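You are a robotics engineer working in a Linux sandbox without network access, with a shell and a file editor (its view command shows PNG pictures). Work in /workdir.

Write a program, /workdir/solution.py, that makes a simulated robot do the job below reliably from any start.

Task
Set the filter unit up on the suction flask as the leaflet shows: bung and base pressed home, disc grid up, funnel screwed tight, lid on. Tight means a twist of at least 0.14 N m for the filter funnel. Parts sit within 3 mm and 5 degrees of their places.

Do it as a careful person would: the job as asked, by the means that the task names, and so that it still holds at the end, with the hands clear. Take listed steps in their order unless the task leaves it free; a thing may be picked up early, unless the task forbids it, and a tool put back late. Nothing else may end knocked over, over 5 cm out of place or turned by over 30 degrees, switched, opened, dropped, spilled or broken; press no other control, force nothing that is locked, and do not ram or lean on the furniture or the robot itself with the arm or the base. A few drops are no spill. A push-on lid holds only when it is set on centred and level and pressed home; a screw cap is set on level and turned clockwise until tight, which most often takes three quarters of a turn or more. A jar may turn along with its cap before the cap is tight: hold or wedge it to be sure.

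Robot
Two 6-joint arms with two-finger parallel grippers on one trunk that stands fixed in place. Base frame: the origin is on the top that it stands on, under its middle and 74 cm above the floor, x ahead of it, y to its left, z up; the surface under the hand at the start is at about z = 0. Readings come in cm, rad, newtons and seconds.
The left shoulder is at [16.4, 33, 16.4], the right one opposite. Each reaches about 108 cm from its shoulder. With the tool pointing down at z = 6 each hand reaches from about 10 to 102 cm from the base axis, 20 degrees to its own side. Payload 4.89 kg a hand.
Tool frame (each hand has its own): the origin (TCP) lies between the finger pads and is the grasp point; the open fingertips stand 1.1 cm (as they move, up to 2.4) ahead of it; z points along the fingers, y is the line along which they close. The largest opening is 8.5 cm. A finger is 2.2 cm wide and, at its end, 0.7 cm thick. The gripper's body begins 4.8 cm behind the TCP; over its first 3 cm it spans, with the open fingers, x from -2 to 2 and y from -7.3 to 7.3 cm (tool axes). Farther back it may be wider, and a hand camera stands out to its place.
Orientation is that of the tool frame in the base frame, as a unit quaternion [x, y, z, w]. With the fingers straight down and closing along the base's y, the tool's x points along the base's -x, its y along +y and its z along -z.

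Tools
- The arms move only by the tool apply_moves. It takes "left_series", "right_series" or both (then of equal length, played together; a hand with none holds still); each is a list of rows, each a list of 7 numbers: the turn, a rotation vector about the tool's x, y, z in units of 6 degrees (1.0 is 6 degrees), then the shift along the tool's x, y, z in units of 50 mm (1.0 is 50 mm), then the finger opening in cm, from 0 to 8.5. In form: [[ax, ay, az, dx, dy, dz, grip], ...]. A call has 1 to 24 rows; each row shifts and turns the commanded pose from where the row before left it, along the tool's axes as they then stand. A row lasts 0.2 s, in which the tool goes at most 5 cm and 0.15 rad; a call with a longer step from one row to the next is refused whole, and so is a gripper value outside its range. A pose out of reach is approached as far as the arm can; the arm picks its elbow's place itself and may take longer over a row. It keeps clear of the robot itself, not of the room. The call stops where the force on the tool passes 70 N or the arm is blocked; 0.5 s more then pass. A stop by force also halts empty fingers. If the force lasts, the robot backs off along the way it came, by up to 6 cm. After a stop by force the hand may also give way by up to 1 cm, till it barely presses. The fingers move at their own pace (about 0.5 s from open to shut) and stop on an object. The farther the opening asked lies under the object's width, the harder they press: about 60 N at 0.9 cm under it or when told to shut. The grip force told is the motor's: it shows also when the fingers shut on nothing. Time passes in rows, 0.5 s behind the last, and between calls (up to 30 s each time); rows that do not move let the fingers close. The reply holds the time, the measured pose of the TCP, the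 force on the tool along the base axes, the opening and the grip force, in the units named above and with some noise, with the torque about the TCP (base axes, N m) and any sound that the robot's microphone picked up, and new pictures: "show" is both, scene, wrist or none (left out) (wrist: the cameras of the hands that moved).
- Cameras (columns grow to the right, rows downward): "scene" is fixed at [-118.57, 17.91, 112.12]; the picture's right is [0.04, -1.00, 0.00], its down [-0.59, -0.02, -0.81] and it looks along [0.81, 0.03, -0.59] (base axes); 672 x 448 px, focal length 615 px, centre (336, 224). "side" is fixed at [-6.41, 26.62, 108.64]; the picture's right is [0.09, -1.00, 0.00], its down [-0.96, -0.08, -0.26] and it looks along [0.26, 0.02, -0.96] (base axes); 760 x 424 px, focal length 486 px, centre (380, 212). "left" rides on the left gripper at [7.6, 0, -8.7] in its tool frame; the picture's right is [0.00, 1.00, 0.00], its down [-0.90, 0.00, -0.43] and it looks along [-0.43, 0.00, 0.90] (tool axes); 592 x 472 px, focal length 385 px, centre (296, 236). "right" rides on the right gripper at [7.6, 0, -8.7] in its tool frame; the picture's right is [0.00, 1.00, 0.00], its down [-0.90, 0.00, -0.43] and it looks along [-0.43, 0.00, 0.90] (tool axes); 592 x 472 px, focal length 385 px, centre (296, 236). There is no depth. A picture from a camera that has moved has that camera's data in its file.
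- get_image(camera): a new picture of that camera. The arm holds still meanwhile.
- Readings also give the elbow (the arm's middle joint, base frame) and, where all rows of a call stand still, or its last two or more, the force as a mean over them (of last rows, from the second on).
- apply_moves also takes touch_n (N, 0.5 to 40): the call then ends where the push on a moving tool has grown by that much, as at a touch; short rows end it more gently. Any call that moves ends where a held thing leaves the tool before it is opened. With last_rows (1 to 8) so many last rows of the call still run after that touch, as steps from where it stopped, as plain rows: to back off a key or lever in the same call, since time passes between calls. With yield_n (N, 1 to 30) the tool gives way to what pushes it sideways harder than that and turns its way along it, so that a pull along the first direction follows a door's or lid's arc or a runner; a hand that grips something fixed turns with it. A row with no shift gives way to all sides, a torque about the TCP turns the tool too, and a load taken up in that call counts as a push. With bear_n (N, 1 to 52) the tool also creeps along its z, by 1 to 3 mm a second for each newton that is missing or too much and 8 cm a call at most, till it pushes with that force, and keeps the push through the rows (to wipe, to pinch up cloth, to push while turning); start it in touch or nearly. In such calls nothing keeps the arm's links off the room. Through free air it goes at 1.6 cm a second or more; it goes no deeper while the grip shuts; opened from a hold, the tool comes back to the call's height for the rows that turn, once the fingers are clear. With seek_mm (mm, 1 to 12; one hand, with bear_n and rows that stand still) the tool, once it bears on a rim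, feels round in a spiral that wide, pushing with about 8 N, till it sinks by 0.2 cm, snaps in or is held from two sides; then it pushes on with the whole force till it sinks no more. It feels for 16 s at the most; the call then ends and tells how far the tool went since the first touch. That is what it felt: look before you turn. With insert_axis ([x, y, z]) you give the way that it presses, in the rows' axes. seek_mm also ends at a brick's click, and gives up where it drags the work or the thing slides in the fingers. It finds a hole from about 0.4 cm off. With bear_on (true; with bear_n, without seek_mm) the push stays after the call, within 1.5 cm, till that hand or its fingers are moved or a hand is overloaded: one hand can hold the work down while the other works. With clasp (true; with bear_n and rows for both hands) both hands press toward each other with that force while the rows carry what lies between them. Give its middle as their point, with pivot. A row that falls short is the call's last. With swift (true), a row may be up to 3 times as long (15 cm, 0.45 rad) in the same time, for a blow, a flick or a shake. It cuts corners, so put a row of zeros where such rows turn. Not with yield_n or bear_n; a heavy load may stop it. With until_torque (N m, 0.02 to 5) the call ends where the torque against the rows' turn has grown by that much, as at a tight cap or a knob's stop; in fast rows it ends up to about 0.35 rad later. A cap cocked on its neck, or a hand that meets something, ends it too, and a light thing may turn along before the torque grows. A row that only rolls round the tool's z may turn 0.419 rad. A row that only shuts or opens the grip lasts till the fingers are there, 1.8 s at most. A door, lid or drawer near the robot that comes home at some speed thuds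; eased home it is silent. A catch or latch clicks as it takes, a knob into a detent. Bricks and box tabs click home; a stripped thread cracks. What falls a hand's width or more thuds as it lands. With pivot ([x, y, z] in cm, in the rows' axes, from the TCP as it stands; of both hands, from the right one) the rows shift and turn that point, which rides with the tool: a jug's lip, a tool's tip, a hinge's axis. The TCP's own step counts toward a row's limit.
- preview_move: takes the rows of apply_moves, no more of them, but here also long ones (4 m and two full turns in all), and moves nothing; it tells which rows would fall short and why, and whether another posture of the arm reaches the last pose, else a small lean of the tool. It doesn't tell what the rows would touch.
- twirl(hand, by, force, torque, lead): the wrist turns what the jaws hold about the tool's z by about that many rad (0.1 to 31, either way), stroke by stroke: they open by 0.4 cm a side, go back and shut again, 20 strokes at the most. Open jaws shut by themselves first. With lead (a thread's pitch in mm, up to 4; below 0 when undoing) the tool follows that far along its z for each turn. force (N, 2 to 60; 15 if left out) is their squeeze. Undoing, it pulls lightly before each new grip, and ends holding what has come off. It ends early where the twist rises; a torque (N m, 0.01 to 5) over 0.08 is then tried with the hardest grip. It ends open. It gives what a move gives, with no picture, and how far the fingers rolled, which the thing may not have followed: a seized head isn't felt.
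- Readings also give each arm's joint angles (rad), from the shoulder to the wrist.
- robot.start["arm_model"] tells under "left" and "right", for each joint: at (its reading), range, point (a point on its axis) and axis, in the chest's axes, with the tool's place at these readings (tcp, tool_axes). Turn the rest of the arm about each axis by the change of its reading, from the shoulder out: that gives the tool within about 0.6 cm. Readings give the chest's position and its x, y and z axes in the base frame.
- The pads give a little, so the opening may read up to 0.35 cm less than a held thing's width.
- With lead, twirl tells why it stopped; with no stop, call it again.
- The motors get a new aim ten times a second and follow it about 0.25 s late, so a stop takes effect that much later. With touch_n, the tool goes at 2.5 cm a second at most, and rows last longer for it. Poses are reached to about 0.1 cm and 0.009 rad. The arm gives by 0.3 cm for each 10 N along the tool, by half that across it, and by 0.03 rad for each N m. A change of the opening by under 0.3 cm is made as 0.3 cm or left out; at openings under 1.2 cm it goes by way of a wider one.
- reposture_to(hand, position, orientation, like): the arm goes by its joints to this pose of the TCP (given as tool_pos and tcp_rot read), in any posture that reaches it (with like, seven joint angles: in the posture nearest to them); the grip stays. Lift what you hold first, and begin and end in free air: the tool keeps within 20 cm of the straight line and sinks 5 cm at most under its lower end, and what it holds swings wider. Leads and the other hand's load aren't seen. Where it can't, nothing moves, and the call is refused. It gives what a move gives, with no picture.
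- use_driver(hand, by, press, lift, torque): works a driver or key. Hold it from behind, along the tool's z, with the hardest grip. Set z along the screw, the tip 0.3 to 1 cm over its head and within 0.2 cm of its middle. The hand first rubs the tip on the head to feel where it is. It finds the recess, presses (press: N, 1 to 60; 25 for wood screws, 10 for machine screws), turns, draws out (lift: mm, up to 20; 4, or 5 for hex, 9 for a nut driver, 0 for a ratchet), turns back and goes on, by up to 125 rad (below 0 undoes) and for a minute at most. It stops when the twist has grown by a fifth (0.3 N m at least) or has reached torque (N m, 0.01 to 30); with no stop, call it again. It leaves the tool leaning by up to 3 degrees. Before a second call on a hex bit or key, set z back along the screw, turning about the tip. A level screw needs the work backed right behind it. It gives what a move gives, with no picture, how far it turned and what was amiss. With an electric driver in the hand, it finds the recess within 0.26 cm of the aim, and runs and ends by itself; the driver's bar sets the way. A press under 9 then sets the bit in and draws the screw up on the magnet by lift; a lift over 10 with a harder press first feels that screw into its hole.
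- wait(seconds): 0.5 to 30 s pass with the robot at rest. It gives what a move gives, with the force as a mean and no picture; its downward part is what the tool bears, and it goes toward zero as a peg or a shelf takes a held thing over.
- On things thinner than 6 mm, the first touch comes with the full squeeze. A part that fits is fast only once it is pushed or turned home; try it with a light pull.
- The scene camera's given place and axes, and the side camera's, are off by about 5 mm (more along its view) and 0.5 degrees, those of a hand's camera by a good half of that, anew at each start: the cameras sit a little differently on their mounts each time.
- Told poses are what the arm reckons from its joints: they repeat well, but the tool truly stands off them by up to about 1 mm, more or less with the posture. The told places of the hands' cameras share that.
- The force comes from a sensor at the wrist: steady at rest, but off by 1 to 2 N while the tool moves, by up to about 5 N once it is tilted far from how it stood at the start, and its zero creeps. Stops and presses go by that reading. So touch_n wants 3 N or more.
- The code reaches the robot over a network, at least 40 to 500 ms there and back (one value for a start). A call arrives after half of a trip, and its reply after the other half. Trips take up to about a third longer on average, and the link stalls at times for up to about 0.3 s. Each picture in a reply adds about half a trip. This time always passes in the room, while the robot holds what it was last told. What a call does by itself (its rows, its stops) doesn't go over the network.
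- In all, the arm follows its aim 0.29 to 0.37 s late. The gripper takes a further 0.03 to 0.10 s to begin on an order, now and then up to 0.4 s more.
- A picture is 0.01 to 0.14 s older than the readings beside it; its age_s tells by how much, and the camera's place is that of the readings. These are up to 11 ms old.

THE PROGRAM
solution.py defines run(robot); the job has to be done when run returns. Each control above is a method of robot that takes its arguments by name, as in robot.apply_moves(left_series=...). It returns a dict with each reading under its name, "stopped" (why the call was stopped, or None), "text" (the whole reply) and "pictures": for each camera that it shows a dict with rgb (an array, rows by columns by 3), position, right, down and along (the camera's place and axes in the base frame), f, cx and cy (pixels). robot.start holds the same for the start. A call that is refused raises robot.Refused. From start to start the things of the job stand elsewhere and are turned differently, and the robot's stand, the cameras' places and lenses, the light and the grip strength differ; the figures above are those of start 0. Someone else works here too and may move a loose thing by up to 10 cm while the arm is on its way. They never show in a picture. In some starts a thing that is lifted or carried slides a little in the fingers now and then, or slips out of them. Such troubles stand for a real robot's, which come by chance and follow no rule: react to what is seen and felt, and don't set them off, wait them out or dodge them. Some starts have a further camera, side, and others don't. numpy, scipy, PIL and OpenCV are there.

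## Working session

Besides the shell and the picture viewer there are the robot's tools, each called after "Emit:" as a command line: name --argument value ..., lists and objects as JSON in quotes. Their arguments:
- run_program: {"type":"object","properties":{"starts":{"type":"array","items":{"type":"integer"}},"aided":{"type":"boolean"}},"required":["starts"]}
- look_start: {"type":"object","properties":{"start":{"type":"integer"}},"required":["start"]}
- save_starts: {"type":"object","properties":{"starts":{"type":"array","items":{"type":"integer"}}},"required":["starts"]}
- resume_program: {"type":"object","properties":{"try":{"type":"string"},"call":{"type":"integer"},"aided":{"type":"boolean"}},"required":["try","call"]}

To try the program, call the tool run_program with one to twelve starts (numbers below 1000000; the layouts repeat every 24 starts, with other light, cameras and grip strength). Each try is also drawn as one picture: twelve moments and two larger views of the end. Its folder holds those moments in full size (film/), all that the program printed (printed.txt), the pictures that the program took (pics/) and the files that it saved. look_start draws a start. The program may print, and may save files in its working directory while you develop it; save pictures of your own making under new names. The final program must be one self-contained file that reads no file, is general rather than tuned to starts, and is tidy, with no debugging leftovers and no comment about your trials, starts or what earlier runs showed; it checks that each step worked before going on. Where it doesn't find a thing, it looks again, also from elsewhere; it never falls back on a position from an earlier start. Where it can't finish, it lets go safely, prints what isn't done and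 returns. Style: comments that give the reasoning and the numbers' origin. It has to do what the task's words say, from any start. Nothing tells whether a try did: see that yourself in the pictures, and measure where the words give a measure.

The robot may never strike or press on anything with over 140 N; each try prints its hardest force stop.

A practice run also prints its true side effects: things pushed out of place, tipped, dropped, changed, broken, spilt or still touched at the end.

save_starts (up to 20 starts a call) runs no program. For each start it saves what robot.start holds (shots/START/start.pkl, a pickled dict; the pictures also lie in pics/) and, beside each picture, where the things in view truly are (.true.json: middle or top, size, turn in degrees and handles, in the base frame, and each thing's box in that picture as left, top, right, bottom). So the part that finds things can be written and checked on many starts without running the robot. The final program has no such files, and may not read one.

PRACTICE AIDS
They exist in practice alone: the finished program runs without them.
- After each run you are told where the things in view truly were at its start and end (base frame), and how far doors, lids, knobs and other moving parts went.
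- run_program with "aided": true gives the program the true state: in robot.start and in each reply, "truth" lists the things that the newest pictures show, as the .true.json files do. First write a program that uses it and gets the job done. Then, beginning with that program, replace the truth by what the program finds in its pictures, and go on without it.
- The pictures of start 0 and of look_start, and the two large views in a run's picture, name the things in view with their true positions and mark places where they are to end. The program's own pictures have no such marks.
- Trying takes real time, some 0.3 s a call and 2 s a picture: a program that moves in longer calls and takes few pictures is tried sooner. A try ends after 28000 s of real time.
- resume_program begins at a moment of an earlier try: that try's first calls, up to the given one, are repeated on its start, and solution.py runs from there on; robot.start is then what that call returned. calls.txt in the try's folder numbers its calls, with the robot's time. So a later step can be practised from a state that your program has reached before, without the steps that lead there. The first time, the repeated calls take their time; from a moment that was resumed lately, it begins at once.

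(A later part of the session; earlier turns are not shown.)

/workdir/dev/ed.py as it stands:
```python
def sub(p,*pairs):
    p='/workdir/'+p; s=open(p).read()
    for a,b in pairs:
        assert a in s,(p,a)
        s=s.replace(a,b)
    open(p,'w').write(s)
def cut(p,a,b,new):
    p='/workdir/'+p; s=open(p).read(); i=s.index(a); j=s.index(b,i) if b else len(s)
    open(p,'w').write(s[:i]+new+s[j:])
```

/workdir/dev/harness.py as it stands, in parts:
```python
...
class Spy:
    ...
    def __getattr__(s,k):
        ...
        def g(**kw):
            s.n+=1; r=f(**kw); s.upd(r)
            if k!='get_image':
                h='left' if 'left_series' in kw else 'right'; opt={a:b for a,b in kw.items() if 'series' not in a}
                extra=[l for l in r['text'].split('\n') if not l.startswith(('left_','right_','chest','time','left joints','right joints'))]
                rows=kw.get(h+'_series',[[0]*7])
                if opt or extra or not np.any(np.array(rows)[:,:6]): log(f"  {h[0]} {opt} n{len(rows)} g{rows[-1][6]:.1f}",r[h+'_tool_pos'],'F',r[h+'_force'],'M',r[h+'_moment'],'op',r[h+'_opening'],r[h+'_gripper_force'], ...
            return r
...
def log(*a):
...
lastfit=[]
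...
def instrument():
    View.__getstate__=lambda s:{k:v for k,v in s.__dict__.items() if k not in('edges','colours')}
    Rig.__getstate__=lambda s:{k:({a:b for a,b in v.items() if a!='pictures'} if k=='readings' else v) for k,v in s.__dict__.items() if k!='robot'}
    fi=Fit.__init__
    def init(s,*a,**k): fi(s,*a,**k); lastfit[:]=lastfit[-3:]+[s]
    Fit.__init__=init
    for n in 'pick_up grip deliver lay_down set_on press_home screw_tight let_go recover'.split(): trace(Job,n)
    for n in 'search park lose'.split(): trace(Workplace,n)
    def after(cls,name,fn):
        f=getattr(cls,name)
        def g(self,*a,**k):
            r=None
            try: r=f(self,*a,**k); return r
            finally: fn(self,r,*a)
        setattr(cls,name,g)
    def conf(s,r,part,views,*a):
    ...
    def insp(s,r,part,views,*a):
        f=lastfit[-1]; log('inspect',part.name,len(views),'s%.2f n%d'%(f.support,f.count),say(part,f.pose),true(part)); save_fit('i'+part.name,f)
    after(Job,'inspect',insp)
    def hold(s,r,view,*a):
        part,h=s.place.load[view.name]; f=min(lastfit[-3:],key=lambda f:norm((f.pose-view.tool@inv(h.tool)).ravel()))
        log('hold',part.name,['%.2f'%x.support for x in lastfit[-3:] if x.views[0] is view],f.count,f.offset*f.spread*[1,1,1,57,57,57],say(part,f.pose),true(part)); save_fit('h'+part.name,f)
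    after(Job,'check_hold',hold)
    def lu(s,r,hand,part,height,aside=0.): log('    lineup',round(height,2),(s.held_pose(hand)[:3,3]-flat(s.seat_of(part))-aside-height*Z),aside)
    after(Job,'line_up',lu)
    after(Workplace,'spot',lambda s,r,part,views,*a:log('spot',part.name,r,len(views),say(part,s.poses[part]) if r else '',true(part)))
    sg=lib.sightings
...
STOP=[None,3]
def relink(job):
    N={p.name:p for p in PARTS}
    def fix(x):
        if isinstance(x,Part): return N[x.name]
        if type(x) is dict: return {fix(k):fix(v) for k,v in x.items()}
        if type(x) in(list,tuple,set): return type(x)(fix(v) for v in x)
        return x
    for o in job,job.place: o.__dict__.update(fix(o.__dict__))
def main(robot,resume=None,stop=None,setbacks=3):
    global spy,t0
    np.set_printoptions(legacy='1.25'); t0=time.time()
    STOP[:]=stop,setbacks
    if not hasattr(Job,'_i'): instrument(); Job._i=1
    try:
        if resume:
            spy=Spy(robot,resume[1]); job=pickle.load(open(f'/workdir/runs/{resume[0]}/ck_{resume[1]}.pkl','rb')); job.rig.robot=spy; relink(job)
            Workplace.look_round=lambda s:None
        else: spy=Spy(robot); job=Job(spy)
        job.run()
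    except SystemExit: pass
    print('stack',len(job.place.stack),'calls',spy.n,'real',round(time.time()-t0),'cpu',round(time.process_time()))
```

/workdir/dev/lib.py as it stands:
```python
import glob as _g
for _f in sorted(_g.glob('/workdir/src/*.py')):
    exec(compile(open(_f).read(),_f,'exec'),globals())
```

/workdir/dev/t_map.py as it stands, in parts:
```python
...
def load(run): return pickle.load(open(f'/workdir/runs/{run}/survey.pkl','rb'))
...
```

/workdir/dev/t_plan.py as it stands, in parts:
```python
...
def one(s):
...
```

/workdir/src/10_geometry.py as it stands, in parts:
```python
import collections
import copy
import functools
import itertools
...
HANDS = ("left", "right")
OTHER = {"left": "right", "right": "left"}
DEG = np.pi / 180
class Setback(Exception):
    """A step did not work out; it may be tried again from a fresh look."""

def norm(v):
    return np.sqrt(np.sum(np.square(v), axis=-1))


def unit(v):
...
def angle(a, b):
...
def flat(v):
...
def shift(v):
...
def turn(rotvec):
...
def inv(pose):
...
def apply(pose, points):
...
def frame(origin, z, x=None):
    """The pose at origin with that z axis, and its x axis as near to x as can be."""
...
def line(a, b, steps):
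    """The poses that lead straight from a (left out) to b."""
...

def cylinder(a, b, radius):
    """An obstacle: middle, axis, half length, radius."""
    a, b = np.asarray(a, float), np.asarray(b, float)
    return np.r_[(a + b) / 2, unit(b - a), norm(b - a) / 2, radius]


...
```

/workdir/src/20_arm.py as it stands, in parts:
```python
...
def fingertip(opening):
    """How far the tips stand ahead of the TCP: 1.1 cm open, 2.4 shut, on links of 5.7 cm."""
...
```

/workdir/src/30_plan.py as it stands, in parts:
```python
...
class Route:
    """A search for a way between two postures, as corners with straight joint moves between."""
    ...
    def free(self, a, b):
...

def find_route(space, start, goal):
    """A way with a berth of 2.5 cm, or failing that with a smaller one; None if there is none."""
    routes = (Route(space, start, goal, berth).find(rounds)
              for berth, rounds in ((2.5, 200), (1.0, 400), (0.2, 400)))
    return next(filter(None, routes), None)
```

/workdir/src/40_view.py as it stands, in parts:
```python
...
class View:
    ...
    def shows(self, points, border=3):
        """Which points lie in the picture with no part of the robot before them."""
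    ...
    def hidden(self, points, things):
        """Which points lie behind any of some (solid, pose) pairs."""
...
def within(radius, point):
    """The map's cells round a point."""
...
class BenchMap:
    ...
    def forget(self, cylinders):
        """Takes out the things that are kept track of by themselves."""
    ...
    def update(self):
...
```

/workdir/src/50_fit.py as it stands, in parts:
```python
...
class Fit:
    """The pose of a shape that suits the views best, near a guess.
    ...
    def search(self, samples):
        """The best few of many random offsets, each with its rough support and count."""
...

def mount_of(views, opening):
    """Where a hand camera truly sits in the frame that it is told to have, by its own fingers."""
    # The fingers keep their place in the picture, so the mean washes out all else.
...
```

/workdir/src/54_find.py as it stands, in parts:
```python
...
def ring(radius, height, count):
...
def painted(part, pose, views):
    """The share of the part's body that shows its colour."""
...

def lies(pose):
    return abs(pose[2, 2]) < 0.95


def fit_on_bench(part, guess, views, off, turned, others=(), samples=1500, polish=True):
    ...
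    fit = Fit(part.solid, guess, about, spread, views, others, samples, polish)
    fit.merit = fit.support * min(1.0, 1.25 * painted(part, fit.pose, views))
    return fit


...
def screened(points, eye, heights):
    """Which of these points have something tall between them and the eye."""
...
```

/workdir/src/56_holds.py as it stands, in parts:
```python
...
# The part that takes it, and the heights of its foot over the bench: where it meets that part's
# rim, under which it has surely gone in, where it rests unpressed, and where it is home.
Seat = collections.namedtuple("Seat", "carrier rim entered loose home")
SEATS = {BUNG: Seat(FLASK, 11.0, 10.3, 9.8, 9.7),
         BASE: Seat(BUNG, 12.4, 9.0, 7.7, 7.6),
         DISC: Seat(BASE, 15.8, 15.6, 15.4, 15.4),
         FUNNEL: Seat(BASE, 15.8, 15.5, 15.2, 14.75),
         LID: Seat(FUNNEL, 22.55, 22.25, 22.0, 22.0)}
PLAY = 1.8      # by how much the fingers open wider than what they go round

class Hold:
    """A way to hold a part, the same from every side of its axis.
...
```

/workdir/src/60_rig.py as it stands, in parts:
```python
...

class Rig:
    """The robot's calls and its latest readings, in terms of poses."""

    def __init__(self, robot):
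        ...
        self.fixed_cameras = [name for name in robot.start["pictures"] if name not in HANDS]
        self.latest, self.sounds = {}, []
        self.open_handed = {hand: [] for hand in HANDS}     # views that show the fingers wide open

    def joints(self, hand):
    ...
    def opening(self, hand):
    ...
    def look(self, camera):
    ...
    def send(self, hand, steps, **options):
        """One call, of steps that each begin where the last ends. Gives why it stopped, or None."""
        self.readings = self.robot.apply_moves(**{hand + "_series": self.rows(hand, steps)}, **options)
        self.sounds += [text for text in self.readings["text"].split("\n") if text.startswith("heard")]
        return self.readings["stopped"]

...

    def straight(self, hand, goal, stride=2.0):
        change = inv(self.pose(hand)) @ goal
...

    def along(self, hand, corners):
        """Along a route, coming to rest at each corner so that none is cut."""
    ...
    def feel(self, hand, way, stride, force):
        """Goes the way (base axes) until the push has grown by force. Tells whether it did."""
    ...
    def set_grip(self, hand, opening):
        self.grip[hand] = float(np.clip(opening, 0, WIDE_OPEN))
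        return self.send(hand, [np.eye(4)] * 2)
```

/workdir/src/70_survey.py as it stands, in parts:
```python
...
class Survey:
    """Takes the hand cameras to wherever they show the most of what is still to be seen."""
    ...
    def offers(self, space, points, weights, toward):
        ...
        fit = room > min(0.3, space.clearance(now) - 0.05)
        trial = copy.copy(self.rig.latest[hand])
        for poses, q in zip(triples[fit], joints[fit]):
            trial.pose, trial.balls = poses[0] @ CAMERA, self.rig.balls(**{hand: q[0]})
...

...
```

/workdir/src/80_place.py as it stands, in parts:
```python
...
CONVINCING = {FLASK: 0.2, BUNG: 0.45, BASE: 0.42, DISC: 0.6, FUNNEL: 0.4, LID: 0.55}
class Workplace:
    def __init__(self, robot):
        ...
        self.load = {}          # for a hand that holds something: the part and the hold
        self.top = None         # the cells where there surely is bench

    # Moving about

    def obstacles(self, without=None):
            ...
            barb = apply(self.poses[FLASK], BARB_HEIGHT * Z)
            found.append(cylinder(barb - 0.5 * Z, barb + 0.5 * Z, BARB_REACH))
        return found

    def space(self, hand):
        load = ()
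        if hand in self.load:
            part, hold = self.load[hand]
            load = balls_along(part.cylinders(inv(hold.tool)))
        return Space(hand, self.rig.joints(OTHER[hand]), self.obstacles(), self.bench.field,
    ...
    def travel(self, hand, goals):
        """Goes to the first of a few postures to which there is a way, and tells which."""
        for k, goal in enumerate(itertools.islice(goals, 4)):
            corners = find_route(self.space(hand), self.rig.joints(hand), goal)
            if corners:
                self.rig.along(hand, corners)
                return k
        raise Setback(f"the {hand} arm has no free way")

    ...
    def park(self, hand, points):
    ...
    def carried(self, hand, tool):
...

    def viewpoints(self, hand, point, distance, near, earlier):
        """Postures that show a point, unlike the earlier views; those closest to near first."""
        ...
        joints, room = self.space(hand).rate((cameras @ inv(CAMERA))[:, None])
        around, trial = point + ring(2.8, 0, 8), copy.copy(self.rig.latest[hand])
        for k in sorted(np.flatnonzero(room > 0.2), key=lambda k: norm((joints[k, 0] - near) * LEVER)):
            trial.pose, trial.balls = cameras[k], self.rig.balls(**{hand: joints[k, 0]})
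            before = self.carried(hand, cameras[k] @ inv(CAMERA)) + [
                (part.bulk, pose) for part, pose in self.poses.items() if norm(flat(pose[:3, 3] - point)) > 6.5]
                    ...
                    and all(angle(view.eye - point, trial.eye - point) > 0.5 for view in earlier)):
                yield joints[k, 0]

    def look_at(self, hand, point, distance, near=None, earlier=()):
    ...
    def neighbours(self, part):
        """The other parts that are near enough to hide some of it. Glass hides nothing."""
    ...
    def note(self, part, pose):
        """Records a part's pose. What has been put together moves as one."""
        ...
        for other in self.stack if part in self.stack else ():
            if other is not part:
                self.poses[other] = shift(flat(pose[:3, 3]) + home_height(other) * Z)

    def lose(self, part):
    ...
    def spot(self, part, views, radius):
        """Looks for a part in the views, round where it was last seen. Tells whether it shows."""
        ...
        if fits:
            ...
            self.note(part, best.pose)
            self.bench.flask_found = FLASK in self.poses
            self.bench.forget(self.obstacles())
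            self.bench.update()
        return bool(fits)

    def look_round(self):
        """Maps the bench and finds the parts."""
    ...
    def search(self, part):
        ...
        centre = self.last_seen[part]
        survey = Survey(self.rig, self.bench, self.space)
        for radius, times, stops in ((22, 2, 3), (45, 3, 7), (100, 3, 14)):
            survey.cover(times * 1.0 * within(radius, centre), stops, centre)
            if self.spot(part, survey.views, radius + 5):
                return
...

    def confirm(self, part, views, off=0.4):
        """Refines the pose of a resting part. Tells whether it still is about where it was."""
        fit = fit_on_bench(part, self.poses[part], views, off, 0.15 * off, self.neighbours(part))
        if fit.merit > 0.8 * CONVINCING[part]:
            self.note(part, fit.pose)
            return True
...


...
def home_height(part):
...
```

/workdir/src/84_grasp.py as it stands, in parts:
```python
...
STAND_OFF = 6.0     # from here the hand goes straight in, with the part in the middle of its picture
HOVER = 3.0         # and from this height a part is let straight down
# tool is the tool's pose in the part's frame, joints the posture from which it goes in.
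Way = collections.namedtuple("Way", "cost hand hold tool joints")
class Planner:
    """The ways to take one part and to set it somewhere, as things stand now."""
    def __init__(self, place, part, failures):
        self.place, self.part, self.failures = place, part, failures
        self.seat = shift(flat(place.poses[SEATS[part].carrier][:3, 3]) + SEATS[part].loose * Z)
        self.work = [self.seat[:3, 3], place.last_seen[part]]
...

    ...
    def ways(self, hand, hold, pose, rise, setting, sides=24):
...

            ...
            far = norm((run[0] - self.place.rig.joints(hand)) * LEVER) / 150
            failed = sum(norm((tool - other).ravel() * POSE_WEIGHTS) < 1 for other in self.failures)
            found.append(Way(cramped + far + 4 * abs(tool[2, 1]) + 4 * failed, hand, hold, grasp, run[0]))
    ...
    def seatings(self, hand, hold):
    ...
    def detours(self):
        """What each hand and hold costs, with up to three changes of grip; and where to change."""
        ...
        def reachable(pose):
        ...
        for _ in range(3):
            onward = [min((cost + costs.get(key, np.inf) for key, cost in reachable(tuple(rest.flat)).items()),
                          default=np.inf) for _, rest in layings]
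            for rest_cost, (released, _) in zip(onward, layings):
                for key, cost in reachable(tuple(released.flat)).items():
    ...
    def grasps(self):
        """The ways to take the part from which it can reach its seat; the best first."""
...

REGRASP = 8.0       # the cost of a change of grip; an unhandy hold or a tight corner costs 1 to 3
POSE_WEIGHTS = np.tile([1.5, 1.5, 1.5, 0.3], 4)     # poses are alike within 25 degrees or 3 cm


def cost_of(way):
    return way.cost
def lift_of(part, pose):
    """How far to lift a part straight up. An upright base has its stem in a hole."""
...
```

```bash
cd /workdir/dev; python3 - <<'E'
from ed import *
sub('src/10_geometry.py',("import collections\n","import collections\nimport contextlib\n"),
('''def cylinder(a, b, radius):''','''def unlikeness(a, b):
    """How far two poses are apart; about 1 for 3 cm or for 25 degrees."""
    return norm(((a - b) * [1.5, 1.5, 1.5, 0.3]).ravel())


def cylinder(a, b, radius):'''))
sub('src/84_grasp.py',("failed = sum(norm((tool - other).ravel() * POSE_WEIGHTS) < 1 for other in self.failures)","failed = sum(unlikeness(tool, other) < 1 for other in self.failures)"),
("""REGRASP = 8.0       # the cost of a change of grip; an unhandy hold or a tight corner costs 1 to 3
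POSE_WEIGHTS = np.tile([1.5, 1.5, 1.5, 0.3], 4)     # poses are alike within 25 degrees or 3 cm


""",""),
("# tool is the tool's pose","REGRASP = 8.0       # the cost of a change of grip; an unhandy hold or a tight corner costs 1 to 3\n# tool is the tool's pose"),
("flat(place.poses[SEATS[part].carrier][:3, 3])","flat(place.last_seen[FLASK])"),
("""            onward = [min((cost + costs.get(key, np.inf) for key, cost in reachable(tuple(rest.flat)).items()),
                          default=np.inf) for _, rest in layings]
""","""            onward = [min((cost + costs.get(key, np.inf) for key, cost in reachable(tuple(rest.flat)).items()),
                          default=np.inf) + 4 * angle(released[:3, 2], rest[:3, 2]) for released, rest in layings]
"""))
sub('src/30_plan.py',('''def find_route(space, start, goal):
    """A way with a berth of 2.5 cm, or failing that with a smaller one; None if there is none."""
    routes = (Route(space, start, goal, berth).find(rounds)
              for berth, rounds in ((2.5, 200), (1.0, 400), (0.2, 400)))''','''def find_route(space, start, goal, wide):
    """A way with a wide berth, or failing that with a smaller one; None if there is none."""
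    routes = (Route(space, start, goal, berth).find(rounds)
              for berth, rounds in ((wide, 200), (0.4 * wide, 400), (0.2, 400)))'''))
sub('src/50_fit.py',('''def mount_of(views, opening):''','''def refit(solid, guess, about, close, wide, views, others):
    """A fit within the close spread, unless one within the wide spread is plainly better."""
    near = Fit(solid, guess, about, close, views, others, 1000)
    far = Fit(solid, guess, about, wide, views, others, 12000)
    return Fit(solid, far.pose, about, close, views, others, 1000) if far.support > near.support + 0.08 else near


def mount_of(views, opening):'''))
sub('src/60_rig.py',("self.latest, self.sounds = {}, []","self.latest, self.snaps = {}, 0"),
('''class Rig:''','''def steps_along(poses):
    return [inv(a) @ b for a, b in zip(poses, poses[1:])]


class Rig:'''))
cut('src/60_rig.py','        self.sounds +=','    def straight(','''        remarks = self.readings["text"].split("\\n")
        self.snaps += sum(remark.startswith("heard") and "snap" in remark for remark in remarks)
        return self.readings["stopped"] or next((remark for remark in remarks if "leant" in remark), None)

    def follow(self, hand, poses):
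        """Through free air along the poses. A last row at rest lets the arm catch up."""
        poses = [self.pose(hand), *poses, poses[-1]]
        for k in range(0, len(poses) - 1, 24):
            stretch = poses[k:k + 25]
            stopped = self.send(hand, steps_along(stretch))
            now = self.pose(hand)
            if stopped and "left the tool" in stopped:
                raise Setback("it slipped out of the fingers")
            if stopped or unlikeness(now, stretch[-1]) > 0.35:
                reached = k + int(np.argmin([unlikeness(now, pose) for pose in stretch]))
                back = poses[max(reached - 4, 0):reached][::-1]
                self.send(hand, steps_along([now, *line(now, poses[reached], 4), *back]))
                raise Blocked(stopped or "the arm fell short of its aim")

''')
sub('src/60_rig.py',("return self.send(hand, [np.eye(4)] * 2)","self.send(hand, [np.eye(4)] * 2)\n\n    def rest(self, hand, rows, **options):\n        self.send(hand, [np.eye(4)] * rows, **options)"),
("        self.send(hand, [np.eye(4)] * 2)\n","        self.rest(hand, 3)\n"))
sub('src/10_geometry.py',('''def norm(v):''','''class Blocked(Setback):
    """The arm met something where the way was thought to be free."""


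def norm(v):'''))
sub('src/80_place.py',
("""        self.top = None         # the cells where there surely is bench
""","""        self.top = None         # the cells where there surely is bench
        self.berth = 2.5        # the room that a travelling arm leaves, where it can
"""),
("""BARB_REACH))
        return found
""","""BARB_REACH))
        elif self.bench.flask_found:
            # It is gone from its place, by 10 cm at most.
            middle = flat(self.last_seen[FLASK])
            top = home_height(self.stack[-1]) + self.stack[-1].height
            found.append(cylinder(middle - 50 * Z, middle + top * Z, 10 + FLASK.radius))
        return found
"""),
("""            corners = find_route(self.space(hand), self.rig.joints(hand), goal)
            if corners:
                self.rig.along(hand, corners)
                return k
""","""            corners = find_route(self.space(hand), self.rig.joints(hand), goal, self.berth)
            if corners:
                self.rig.along(hand, corners)
                return k
"""),
("""        around, trial = point + ring(2.8, 0, 8), copy.copy(self.rig.latest[hand])
""","""        trial = copy.copy(self.rig.latest[hand])
"""),
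("    def viewpoints(","""    def in_sight(self, view, point):
        \"\"\"Whether a view shows a part at that point, with nothing before it.\"\"\"
        around = point + ring(2.8, 0, 8)
        before = view.held + [(part.bulk, pose) for part, pose in self.poses.items()
                              if norm(flat(part.middle(pose) - point)) > 4]
        return (view.shows(around).all() and not view.hidden(around, before).any()
                and not screened(around, view.eye, self.bench.heights).any())

    def viewpoints("""),
("""            if other is not part:
                self.poses[other] = shift(flat(pose[:3, 3]) + home_height(other) * Z)
""","""            self.poses[other] = shift(flat(part.middle(pose)) + home_height(other) * Z)
            self.last_seen[other] = other.middle(self.poses[other])
"""),
("""            self.bench.flask_found = FLASK in self.poses
            self.bench.forget(self.obstacles())
            self.bench.update()
""","""            self.bench.flask_found |= part is FLASK
        if FLASK in self.poses:
            self.bench.forget(self.obstacles())
            self.bench.update()
"""),
("""        if fit.merit > 0.8 * CONVINCING[part]:
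""","""        # In the stack, the other parts cover much of its colour.
        if fit.support > 0.3 if part in self.stack else fit.merit > 0.8 * CONVINCING[part]:
"""),
("""        survey = Survey(self.rig, self.bench, self.space)
        for radius, times""","""        survey = Survey(self.rig, self.bench, self.space)
        for hand in HANDS:
            self.park(hand, [centre])
        for radius, times"""))
cut('src/80_place.py',"            before = self.carried(hand, cameras[k]","                yield joints[k, 0]","""            trial.held = self.carried(hand, cameras[k] @ inv(CAMERA))
            if self.in_sight(trial, point) and all(angle(view.eye - point, trial.eye - point) > 0.7
                                                   for view in earlier):
""")
sub('src/56_holds.py',('''rim, under which it has surely gone in, where it rests unpressed, and where it is home.
Seat = collections.namedtuple("Seat", "carrier rim entered loose home")
SEATS = {BUNG: Seat(FLASK, 11.0, 10.3, 9.8, 9.7),
         BASE: Seat(BUNG, 12.4, 9.0, 7.7, 7.6),
         DISC: Seat(BASE, 15.8, 15.6, 15.4, 15.4),
         FUNNEL: Seat(BASE, 15.8, 15.5, 15.2, 14.75),
         LID: Seat(FUNNEL, 22.55, 22.25, 22.0, 22.0)}''','''rim, under which it has surely gone in, where it rests unpressed, and where it is home.
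# slack is how far off the middle it still goes in. The order is the leaflet's.
Seat = collections.namedtuple("Seat", "carrier rim entered loose home slack")
SEATS = {BUNG: Seat(FLASK, 11.0, 10.3, 9.8, 9.7, 0.2),
         BASE: Seat(BUNG, 12.4, 9.0, 7.7, 7.6, 0.08),
         DISC: Seat(BASE, 15.8, 15.6, 15.4, 15.4, 0.09),
         FUNNEL: Seat(BASE, 15.8, 15.5, 15.2, 14.75, 0.11),
         LID: Seat(FUNNEL, 22.55, 22.25, 22.0, 22.0, 0.2)}'''))
E
cat > ../src/90_job.py <<'E'
# ---------------------------------------------------------------------------
# The job.
# ---------------------------------------------------------------------------

SQUEEZE = 0.7       # the opening asked lies this far under a part's width: 35 to 50 N
TOUCH = 4.0         # N: just over what the force sensor is off by while the tool moves
PRESS = 50.0        # N: push fits take up to 45
TIGHT = 0.22        # N m: the 0.14 asked for, with a margin for the sensor's noise
THREAD = 3 * np.pi  # the funnel's thread takes a turn and a half


class Groping:
    """Where to try next for a seat that is narrower than the eye is sure.

    It is likeliest at the aim, more in doubt along the line of sight than
    across it, and unlikely wherever a try has met the rim.
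    """

    OFFSETS = np.dstack([*np.mgrid[-0.6:0.6:49j, -0.6:0.6:49j], np.zeros((49, 49))])

    def __init__(self, sight, slack):
        self.slack = slack
        self.chance = (1 + (norm(self.OFFSETS) ** 2 - 0.5 * (self.OFFSETS @ sight) ** 2) / 0.2 ** 2) ** -2.5

    def best(self):
        return self.OFFSETS.reshape(-1, 3)[np.argmax(ndimage.gaussian_filter(self.chance, 2))]

    def missed(self, offset):
        self.chance *= 1 - 0.9 * np.exp(-(norm(self.OFFSETS - offset) / self.slack) ** 4)


class Job:
    def __init__(self, robot):
        self.place = Workplace(robot)
        self.rig = self.place.rig
        self.troubles = (Setback, robot.Refused)
        self.failures = []      # tool poses at which something went wrong
        self.engaged = {}       # for a hand whose fingers are at a part: the hold
        self.screwed = 0.0      # how far the funnel was turned since it was set on

    # Finding a part

    def find(self, hand, part, near):
        """Looks closely at a resting part. Gives the view, or None if it or another has moved."""
        place = self.place
        view = place.look_at(hand, apply(place.poses[part], 0.7 * part.height * Z), 26.0, near)
        others = [other for other, pose in place.poses.items() if other not in (part, *place.stack)
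                  and norm(pose[:3, 3] - view.eye) < 40 and place.in_sight(view, other.middle(pose))]
        moved = [other for other in (part, *others) if not place.confirm(other, [view], 0.4)]
        for other in moved:
            place.lose(other)
        for other in moved:
            if not place.spot(other, [view], 14):
                self.locate(other)
        return None if moved else view

    def locate(self, part):
        """Finds a lost part: on the stack if it was lost over that, and else on the bench."""
        place = self.place
        if (part not in place.stack and FLASK in place.poses
                and norm(flat(place.last_seen[part] - place.last_seen[FLASK])) < 3):
            place.note(part, shift(flat(place.last_seen[FLASK]) + SEATS[part].loose * Z))
            if self.inspect(part, self.look_at_seat(part)):
                return
        place.search(part)

    def planner(self, part):
        place = self.place
        if FLASK not in place.poses:
            self.locate(SEATS[part].carrier)
        if part not in place.poses and not place.load:
            self.locate(part)
        return Planner(place, part, self.failures)

    # Taking it

    def approach(self, part):
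        """Brings a hand before the part, open and lined up with it."""
        place = self.place
        for _ in range(4):
            planner = self.planner(part)
            ways = planner.grasps()
            if not ways:
                place.lose(part)        # a new search also maps its surroundings afresh
                raise Setback("no hand can take it where it lies")
            hand = ways[0].hand
            place.park(OTHER[hand], planner.work)
            if self.find(hand, part, ways[0].joints):
                way = self.go_to([way for way in ways if way.hand == hand])
                if place.confirm(part, [place.look(hand)], 0.2):
                    return way
        raise Setback("it is not where it was seen")

    def go_to(self, ways):
        """Travels to the beginning of one of the ways, all of one hand, and gives that one."""
        hand = ways[0].hand
        if hand not in self.place.load:
            ways = [way for way in ways if way.hold.width == ways[0].hold.width]
            self.rig.set_grip(hand, ways[0].hold.width + PLAY)
        return ways[self.place.travel(hand, [way.joints for way in ways])]

    def grip(self, way, part):
        """From the stand-off straight in, and shut."""
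        rig, hand, goal = self.rig, way.hand, self.place.poses[part] @ way.tool
        rig.straight(hand, goal @ shift(-STAND_OFF * Z))
        self.engaged[hand] = way.hold
        blocked = rig.feel(hand, goal[:3, 3] - rig.pose(hand)[:3, 3], 0.3, 1.5 * TOUCH)
        if not blocked:
            rig.set_grip(hand, way.hold.width - SQUEEZE)
        if blocked or not self.grips(hand, way.hold):
            self.failures.append(goal)
            raise Setback("the fingers did not get hold of it")

    def grips(self, hand, hold):
        """The pads give by up to 0.35 cm; empty fingers reach the opening that was asked."""
        return -0.55 < self.rig.opening(hand) - hold.width < 0.3

    def let_go(self, hand):
        self.rig.set_grip(hand, self.engaged.pop(hand).width + PLAY)
        self.place.load.pop(hand, None)
        self.rig.straight(hand, self.rig.pose(hand) @ shift(-STAND_OFF * Z), 1.0)

    def pick_up(self, part):
        place, rig = self.place, self.rig
        way = self.approach(part)
        self.grip(way, part)
        pose = place.poses.pop(part)
        place.load[way.hand] = part, way.hold
        rig.snaps, self.screwed = 0, 0.0
        rig.straight(way.hand, shift(lift_of(part, pose) * Z) @ rig.pose(way.hand), 0.7)

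    def check_hold(self, hand):
        """Measures how the part sits in the fingers, and takes that for the hold. Gives the view."""
        place, view = self.place, self.rig.look(hand)
        part, hold = place.load[hand]
        # Flat pads leave it free to slide between them and to swing round the line they close along.
        fit = refit(part.solid, view.tool @ inv(hold.tool), view.tool @ shift(hold.contact),
                    [0.1, 0.03, 0.1, 0.01, 0.02, 0.01], [0.5, 0.03, 0.5, 0.01, 0.15, 0.01], [view],
                    [(other.solid, place.poses[other]) for other in place.stack if other in place.poses])
        if not self.grips(hand, hold) or fit.support < 0.25:
            raise Setback("it does not sit in the fingers")
        hold = copy.copy(hold)
        hold.tool = inv(fit.pose) @ view.tool
        place.load[hand] = part, hold
        view.held = place.carried(hand, view.tool)
        return view

    def held_pose(self, hand):
        return self.rig.pose(hand) @ inv(self.place.load[hand][1].tool)

    # Setting it down

    def deliver(self, hand, part):
        """Sets the held part on its seat if this hold allows, and else where it can be taken anew."""
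        for _ in range(3):
            planner = self.planner(part)
            planner.parked[OTHER[hand]] = self.rig.joints(OTHER[hand])
            self.check_hold(hand)
            hold = self.place.load[hand][1]
            ways = planner.seatings(hand, hold) if hold.cost is not None else []
            if not ways:
                return self.lay_down(hand, planner, planner.detours[1])
            first = self.find(hand, SEATS[part].carrier, ways[0].joints)
            if first:
                self.go_to(ways)
                return self.set_on(hand, part, first)
            self.place.park(OTHER[hand], [self.place.last_seen[FLASK]])
        raise Setback("the flask is not where it was seen")

    def lay_down(self, hand, planner, layings=()):
        """Lays the held part on the bench: in the cheapest of the layings, or else wherever it can."""
        place = self.place
        part, hold = place.load[hand]
        layings = [*layings, *((99.0, rest, rest) for _, rest in planner.layings())]
        options = sorted(((onward + way.cost, way, rest) for onward, released, rest in layings
                          for way in planner.ways(hand, hold, shift(0.2 * Z) @ released, HOVER, True, 12)[:1]),
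                         key=lambda option: option[0])
        rest = options[place.travel(hand, [way.joints for _, way, _ in options])][2]
        if not self.rig.feel(hand, -(HOVER + 1.2) * Z, 0.1, TOUCH):
            place.top[within(10, rest[:3, 3])] = 0
            raise Setback("there is no bench under it")
        place.note(part, rest)
        self.let_go(hand)

    def seat_of(self, part):
        return flat(self.place.last_seen[FLASK]) + SEATS[part].rim * Z

    def line_up(self, hand, foot):
        """Brings the held part upright, with its foot at that point."""
        goal = frame(foot, Z, self.held_pose(hand)[:3, 0]) @ self.place.load[hand][1].tool
        self.rig.straight(hand, goal, 0.7)

    def lift_to(self, hand, height):
        self.rig.straight(hand, shift((height - self.held_pose(hand)[2, 3]) * Z) @ self.rig.pose(hand), 0.7)

    def take_aim(self, hand, part, earlier):
        """Measures the held part and its seat in one picture, where the camera's errors cancel."""
        view = self.check_hold(hand)
        if not all(self.place.confirm(SEATS[part].carrier, views, 0.12) for views in ([view], [*earlier, view])):
            raise Setback("the flask is not where it was seen")
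        return view

    def set_on(self, hand, part, view):
        """Lines the part up by eye, and lets it down till it is felt to have gone in."""
        rig, seat = self.rig, SEATS[part]
        self.check_hold(hand)
        for gap in (1.6, 0.9):
            self.line_up(hand, self.seat_of(part) + gap * Z)
            view = self.take_aim(hand, part, [view])
        groping = Groping(unit(self.seat_of(part) - view.eye), seat.slack)
        # Sliding round on the rim would rock the light flask, so the part is lifted for each try.
        for attempt in range(1, 31):
            # The joints lag by about 1 mm in the way they last went: the aim is set on the way down.
            for gap in (0.7, 0.5, 0.3):
                self.line_up(hand, self.seat_of(part) + groping.best() + gap * Z)
            touched = rig.feel(hand, (seat.home - 0.7 - self.held_pose(hand)[2, 3]) * Z, 0.1, TOUCH)
            if self.held_pose(hand)[2, 3] < seat.entered:
                self.check_hold(hand)       # the hand also goes deep if the part slides up in it
            if not touched:
                break
            if self.held_pose(hand)[2, 3] < seat.entered:
                self.place.note(part, self.held_pose(hand))
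                return self.let_go(hand)
            groping.missed(flat(self.held_pose(hand)[:3, 3] - self.seat_of(part)))
            self.lift_to(hand, seat.rim + 0.9)
            if attempt % 4 == 0:
                self.take_aim(hand, part, [])       # the tries may have nudged the flask
        self.failures.append(rig.pose(hand))
        raise Setback("it did not go into its seat")

    # Making it fast

    def over(self, part, hold):
        """The ways from above to a part that sits on the stack, for the hand that has the most."""
        planner = self.planner(part)
        pose = shift(self.place.poses[part][:3, 3])
        ways = max((planner.ways(hand, hold, pose, HOVER, False) for hand in HANDS),
                   key=lambda ways: len(ways) - 3 * ways[0].cost if ways else -99)
        if not ways:
            raise Setback("no hand gets at it from above")
        self.place.park(OTHER[ways[0].hand], planner.work)
        return ways

    def press_home(self, part):
        place, rig, seat = self.place, self.rig, SEATS[part]
        # The fingertips bear on the bung beside its hole, and on the floor of the base's recess.
        face = {BUNG: 2.7, BASE: 7.8}[part]
        way = self.go_to(self.over(part, Hold(1.2 - PLAY, face)))
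        hand = way.hand
        self.expect_seated(part, [place.look(hand)])
        rig.straight(hand, shift(apply(place.poses[part], face * Z) + (1.2 - face) * Z) @ way.tool, 1.0)
        self.engaged[hand] = way.hold
        if not rig.feel(hand, -2.2 * Z, 0.1, TOUCH):
            raise Setback("it is not under the fingers")
        # It goes home by a mere millimetre, so the snap is the surer sign.
        for force in (PRESS, PRESS + 2):
            rig.rest(hand, 10, bear_n=force)
            rig.rest(hand, 6, bear_n=3.0)
            if rig.snaps:
                break
        proud = rig.pose(hand)[2, 3] - fingertip(rig.opening(hand)) - face - seat.home
        self.let_go(hand)
        if proud > (0.3 if rig.snaps else 0.15):
            raise Setback(f"it still stands {10 * proud:.0f} mm proud")

    def screw_tight(self, part):
        """Turns the funnel clockwise, stroke by stroke, till it has twice withstood the twist."""
        place, rig = self.place, self.rig
        ways = sorted(self.over(part, Hold(5.4, part.height, 2.6)), key=lambda way: way.joints[5])
        # The longest run of neighbouring ways is the arc through which the hand can roll.
        breaks = np.flatnonzero(np.diff([way.joints[5] for way in ways]) > 0.3) + 1
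        arc = [ways[k] for k in max(np.split(np.arange(len(ways)), breaks), key=len)]
        hand, sweep = arc[0].hand, arc[-1].joints[5] - arc[0].joints[5]
        if sweep < 0.5:
            raise Setback("no hand has room to turn it")
        way = self.go_to([arc[0] if hand == "right" else arc[-1]])
        self.expect_seated(part, [place.look(hand)])
        place.note(part, shift(flat(apply(place.poses[part], 6 * Z)) + SEATS[part].loose * Z))
        self.grip(way, part)
        rows, withstood, most = int(sweep / (18 * DEG)) + 1, False, self.screwed + 2 * THREAD
        while self.screwed < most:
            # Pushing down wedges the stack against the bench; harder, once that is found to turn along.
            roll, push = rig.joints(hand)[5], 25.0 if self.screwed < THREAD + 2 else PRESS
            stopped = rig.send(hand, [np.eye(4)] * 3 + [turn(sweep / rows * Z)] * rows,
                               bear_n=push, until_torque=TIGHT)
            stroke = abs(rig.joints(hand)[5] - roll)
            self.screwed += stroke
            rig.rest(hand, 6, bear_n=1.0)
            if stopped and "torque" not in stopped:
                raise Setback(stopped)
            if stopped and withstood and stroke < 1.2:
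                return self.let_go(hand)
            withstood = bool(stopped)
            rig.set_grip(hand, way.hold.width + PLAY)
            rig.send(hand, [turn(-stroke / rows * Z)] * rows + [np.eye(4)])
            rig.set_grip(hand, way.hold.width - SQUEEZE)
        raise Setback("it does not come tight")

    # Checking

    def look_at_seat(self, part):
        """Two views of the stack's top from different sides, or one where there is no more room."""
        point, views = self.seat_of(part), []
        hand = min(HANDS, key=lambda hand: norm(self.rig.pose(hand)[:3, 3] - point))
        views.append(self.place.look_at(hand, point, 22.0))
        if next(self.place.viewpoints(hand, point, 22.0, self.rig.joints(hand), views), None) is not None:
            views.append(self.place.look_at(hand, point, 22.0, earlier=views))
        return views

    def inspect(self, part, views):
        """Measures how a part sits on the stack. Tells whether it shows there at all."""
        place, before = self.place, self.place.poses[part]
        # One view alone tells little of the height.
        sunk = 0.1 if len(views) == 1 else 0.3
        fit = refit(part.solid, before, shift(part.middle(before)), [0.15, 0.15, sunk / 2, 0.03, 0.03, 0],
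                    [0.6, 0.6, sunk, 0.1, 0.1, 0], views, place.neighbours(part))
        if merit(part, fit) < 0.8 * CONVINCING[part]:
            place.lose(part)
            return False
        place.note(part, fit.pose)
        return True

    def seated(self, part):
        pose, seat = self.place.poses.get(part), SEATS[part]
        return (pose is not None and angle(pose[:3, 2], Z) < 4 * DEG
                and norm(flat(pose[:3, 3] - self.seat_of(part))) < 1.0
                and seat.home - 1 < pose[2, 3] < seat.entered + 0.1)

    def expect_seated(self, part, views):
        if not (self.inspect(part, views) and self.seated(part)):
            if not self.place.confirm(SEATS[part].carrier, views, 0.4):
                self.place.lose(FLASK)
            raise Setback("it does not sit upright in its seat")

    # The whole

    def mount(self, part):
        place = self.place
        if place.top is None:
            place.look_round()
        for _ in range(10):
            if place.load:
                self.deliver(*place.load, part)
            elif part not in place.poses:
                self.planner(part)
            elif not self.seated(part):
                self.pick_up(part)
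        if not self.seated(part):
            raise Setback("it did not get to its seat")
        if part in (BUNG, BASE):
            self.press_home(part)
        elif part is FUNNEL:
            self.screw_tight(part)
        else:
            self.expect_seated(part, self.look_at_seat(part))
        place.stack.append(part)
        place.note(part, place.poses[part])

    def recover(self):
        """After a setback: gets the hands free of the work, and notes what has left the fingers."""
        place, rig = self.place, self.rig
        for hand in list(self.engaged):
            rig.rest(hand, 3)
            if hand not in place.load:
                self.let_go(hand)
                continue
            (part, hold), pose = place.load[hand], self.held_pose(hand)
            place.last_seen[part] = part.middle(pose)
            offset = pose[:3, 3] - self.seat_of(part)
            at_seat = norm(flat(offset)) < 3 and offset[2] < HOVER - 0.5
            if self.grips(hand, hold):
                if at_seat:
                    self.lift_to(hand, SEATS[part].rim + HOVER)
            elif at_seat or part.middle(pose)[2] < 8:
                self.let_go(hand)
            else:
                del place.load[hand], self.engaged[hand]

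    def persevere(self, part):
        """Tells whether the part could be mounted, in a few goes."""
        for _ in range(8):
            try:
                self.recover()
                self.mount(part)
                return True
            except self.troubles as trouble:
                print(f"Trouble with the {part.name}: {trouble}.")
                self.place.berth += 2.0 * isinstance(trouble, Blocked)
        return False

    def withdraw(self):
        """Puts down whatever is still held, and takes both hands clear."""
        place = self.place
        with contextlib.suppress(*self.troubles):
            self.recover()
            for hand, (part, _) in list(place.load.items()):
                self.lay_down(hand, Planner(place, part, self.failures))
        for hand in HANDS:
            with contextlib.suppress(*self.troubles):
                if hand in place.load:
                    self.rig.feel(hand, -self.rig.pose(hand)[2, 3] * Z, 0.2, TOUCH)
                    self.let_go(hand)
                place.park(hand, [place.last_seen.get(FLASK, np.zeros(3))])

    def run(self):
        done = list(itertools.takewhile(self.persevere, SEATS))
        self.withdraw()
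        if len(done) < len(SEATS):
            print("Not done:", ", ".join(part.name for part in SEATS if part not in done))
        else:
            print("The filter unit is set up.")


def run(robot):
    Job(robot).run()
E
python3 - <<'E'
from ed import *
sub('src/54_find.py',("    fit.merit = fit.support * min(1.0, 1.25 * painted(part, fit.pose, views))\n","    fit.merit = merit(part, fit)\n"),
('''def lies(pose):''','''def merit(part, fit):
    """How well a fit suits the part in outline and in colour, from 0 to 1."""
    return fit.support * min(1.0, 1.25 * painted(part, fit.pose, fit.views))


def lies(pose):'''))
sub('dev/harness.py',("""    def hold(s,r,view,*a):
        part,h=s.place.load[view.name];""","""    def hold(s,r,hand):
        view=lastfit[-1].views[0]; part,h=s.place.load[view.name];"""),
("""    def lu(s,r,hand,part,height,aside=0.): log('    lineup',round(height,2),(s.held_pose(hand)[:3,3]-flat(s.seat_of(part))-aside-height*Z),aside)
    after(Job,'line_up',lu)
""","""    after(Groping,'missed',lambda s,r,o:log('    MISS',o,'z %.2f'%job.held_pose(*job.place.load)[2,3],'next',s.best()))
    lg=Job.let_go
    def let_go(s,hand):
        if hand in s.place.load: log('    PUT',s.place.load[hand][0].name,s.held_pose(hand)[:3,3]-flat(s.place.last_seen[FLASK]))
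        return lg(s,hand)
    Job.let_go=let_go
"""),
("global spy,t0","global spy,t0,job"),
("f=lastfit[-1]; log('inspect'","f=min(lastfit[-3:],key=lambda f:unlikeness(f.pose,s.place.poses.get(part,lastfit[-1].pose))); log('inspect',r"),
("    fi=Fit.__init__","    Job.__getstate__=lambda s:{k:v for k,v in s.__dict__.items() if k!='troubles'}\n    fi=Fit.__init__"),
("relink(job)\n            Workplace.look_round=lambda s:None","relink(job); job.troubles=(Setback,robot.Refused)"),
(" let_go recover'"," let_go locate withdraw'"),("'search park lose'","'search lose'"),
("if opt or extra or not np.any(np.array(rows)[:,:6]):","if opt or extra or (not np.any(np.array(rows)[:,:6]) and r[h+'_gripper_force']>2):"))
E
grep -h "left the tool" ../runs/0*/printed.txt ../runs/0*/log.txt | head -3 | cut -c1-400; python3 -c "import harness"; TRUE=1 python3 t_plan.py "range(24)"
```

```text
[124 221s]   l {'bear_n': 3.0} n6 g1.2 [69.85, 62.68, 14.82] F [-0.4, -0.1, 0.6] M [-0.02, -0.03, -0.04] op 1.17 0.0 ['stopped in row 6 (left hand): the held thing left the tool; the commanded pose is now the measured one']
bung [-165, -150, -135, -120, -105, -90, -75, -60, -45, -30, -15, 0, 15, 30, 45, 60, 75, 90, 105, 120, 135, 150, 165, 180]
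base [-150, -135, -120, -105, -90, -75, -60, -45, -30, -15, 0, 15, 30, 45, 60, 75, 90, 105, 120, 135, 150]
disc [-165, -150, -135, -120, -105, -90, -75, -60, -45, -30, -15, 0, 15, 30, 45, 60, 75, 90, 105, 120, 135, 150, 165, 180]
funnel [-165, -150, -135, -120, -120, -105, -105, -90, -90, -75, -75, -60, -60, -45, -45, -30, -15, 0, 15, 30, 45, 45, 60, 60, 75, 75, 90, 90, 105, 105, 120, 120, 135, 150, 165, 180]
lid [-165, -150, -135, -120, -105, -90, -75, -60, -45, -30, -15, 0, 15, 30, 45, 60, 75, 90, 105, 120, 135, 150, 165, 180]
 0 |bu l   -0  2.0  23/23 |ba r   60  2.3  23/23 |di r   -0  2.2  |fu l   75  3.2  23/23 |li l   -0  1.6  6s
 1 |bu r   -0  1.8  23/23 |ba r   45  2.6  23/23 |di r   -0  2.6  |fu l   30  1.8  23/23 |li r   -0  1.6  6s
 2 |bu l   -0  2.1  23/23 |ba l   45  2.5  23/23 |di r   -0  2.4  |fu r   45  3.8  23/23 |li r   -0  1.6  5s
 3 |bu r   -0  2.0   0/23 |ba r   60  2.9   0/23 |di r   -0  2.6  |fu l   75  3.3   0/23 |li r  -15  2.5  5s
 4 |bu l   -0  1.6  23/ 0 |ba l   30  1.5  23/ 0 |di l   -0  2.2  |fu l   30  1.1  23/ 0 |li l   -0  1.3  4s
 5 |bu r   -0  1.8   0/23 |ba r   75  3.9   0/23 |di r   -0  2.2  |fu r   30  1.5   0/23 |li r  -15  2.2  5s
 6 |bu r   -0  1.8  23/23 |ba r   30  1.6  23/23 |di r   -0  2.1  |fu l   90  4.7  23/23 |li r   -0  1.4  7s
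 7 |bu r   -0  2.0  23/23 |ba r   45  2.1  23/23 |di r   -0  2.3  |fu r   30  1.4   0/23 |li r   -0  1.8  7s
 8 |bu l   -0  2.0  23/ 0 |ba r   60  2.3  23/ 5 |di l   -0  2.5  |fu l -105 13.5* 23/ 9 |li r   30  3.6  11s
 9 |bu r   -0  2.1  23/23 |ba r   45  2.1  23/23 |di l   -0  2.5  |fu r   30  2.2  23/23 |li l   15  2.6  6s
10 |bu l   15  2.0  23/23 |ba l   60  3.3  23/23 |di l  -30 11.7* |fu l   90  4.6  23/23 |li r   -0  1.7  9s
11 |bu r   -0  2.1   0/23 |ba r   30  1.5   0/23 |di r   -0  2.4  |fu l   60  2.9   0/23 |li r   -0  1.6  5s
12 |bu r   -0  1.9  23/23 |ba l   75  3.4  23/23 |di r   -0  4.4  |fu l   75  3.3  23/23 |li r  -15  2.2  5s
13 |bu r   -0  1.8   0/23 |ba l   75  6.0   0/23 |di l   -0 12.2* |fu l -135 11.4*  0/23 |li r   -0  1.8  19s
14 |bu r   -0  1.7  23/23 |ba r   45  1.8  23/23 |di r   -0  2.7  |fu r   75  2.9  23/23 |li r   -0  1.2  5s
15 |bu r   -0  1.8  23/23 |ba l   60  2.4  23/23 |di r   -0  3.1  |fu l   45  1.5  23/23 |li l   -0  1.3  4s
16 |bu l   -0  1.9  23/23 |ba l  -90  6.9  23/23 |di l   -0  2.5  |fu l   45  1.2  23/23 |li l   -0  1.3  5s
17 |bu l   30  3.5  23/23 |ba l   75  3.2  23/23 |di l   -0  2.6  |fu l  -90  7.3  23/23 |li l   -0  1.7  5s
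18 |bu r  -15  3.5  23/23 |ba r   45  2.1  23/23 |di l   -0  2.4  |fu r   30  2.3  23/23 |li l   -0  1.7  5s
19 |bu r   -0  1.7   0/23 |ba r   45  1.6   0/23 |di r   -0  1.9  |fu l   45  2.8   0/23 |li r   -0  1.8  5s
20 |bu l   -0  1.5  23/ 0 |ba l   75  3.4  23/ 0 |di l   -0  2.1  |fu l   75  3.0  23/ 0 |li l   -0  1.2  5s
21 |bu r   -0  1.6  23/23 |ba r   30  3.3  23/23 |di l   -0  2.4  |fu r   45  1.8  23/23 |li r   -0  1.5  6s
22 |bu l   -0  2.0  23/23 |ba r   45  1.8  23/23 |di l   -0  2.5  |fu r   60  2.4  23/23 |li r  -15  2.3  6s
23 |bu r   -0  1.2  23/23 |ba r   60  1.8  23/23 |di r   -0  1.6  |fu r   60  1.9  23/23 |li r   -0  1.0  2s
```

```bash
cd /workdir/dev; python3 - <<'E'
from ed import *
sub('src/90_job.py',("""        if (part not in place.stack and FLASK in place.poses
                and norm(flat(place.last_seen[part] - place.last_seen[FLASK])) < 3):
""","""        if (part not in place.stack and place.last_seen[part][2] > 10
                and norm(flat(place.last_seen[part] - place.last_seen[FLASK])) < 12):
"""))
E
cat > ../solution.py <<'E'
import sys; sys.path.insert(0,'/workdir/dev')
import harness
def run(robot): harness.main(robot,setbacks=4)
E
cat > sm.sh <<'E'
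#!/bin/bash
# summary of runs
cd /workdir/runs
for r in "$@"; do echo "== $r"; python3 - $r <<'P'
import sys,re
L=open(sys.argv[1]+'/log.txt').read().split('\n'); miss=0; o=[]
for l in L:
    m=re.match(r'\[(\d+) (\d+)s\]\s+(.*)',l)
    if not m: continue
    n,t,x=m.groups()
    if x.startswith('MISS'): miss+=1
    elif x.startswith('PUT'): o.append(f'{x[4:]}m{miss}'); miss=0
    elif x.startswith('grip '): o.append(x[9:].split(')')[0].replace('right','r').replace('left','l'))
    elif x.startswith(('SETBACK','search','lay_down','lose','locate')): o.append(f'@{n} '+x[:110].upper())
    elif x.startswith('CHECK'): o.append(f'\n  @{n}')
    elif 'until_torque' in x: o.append('T' if 'torque grew' in x else 't'+re.search(r'M \[.*?, .*?, (.*?)\]',x)[1])
    if 'heard' in x: o.append(re.search(r"heard: ([^']*)",x)[1])
    if 'leant' in x or 'left the tool' in x: o.append(f'@{n} !!'+x[x.rfind('[\''):])
print(re.sub(' +',' ',' | '.join(o)).replace('| \n','\n').strip('\n'))
P
done
E
chmod +x sm.sh
```

```text
(no output)
```

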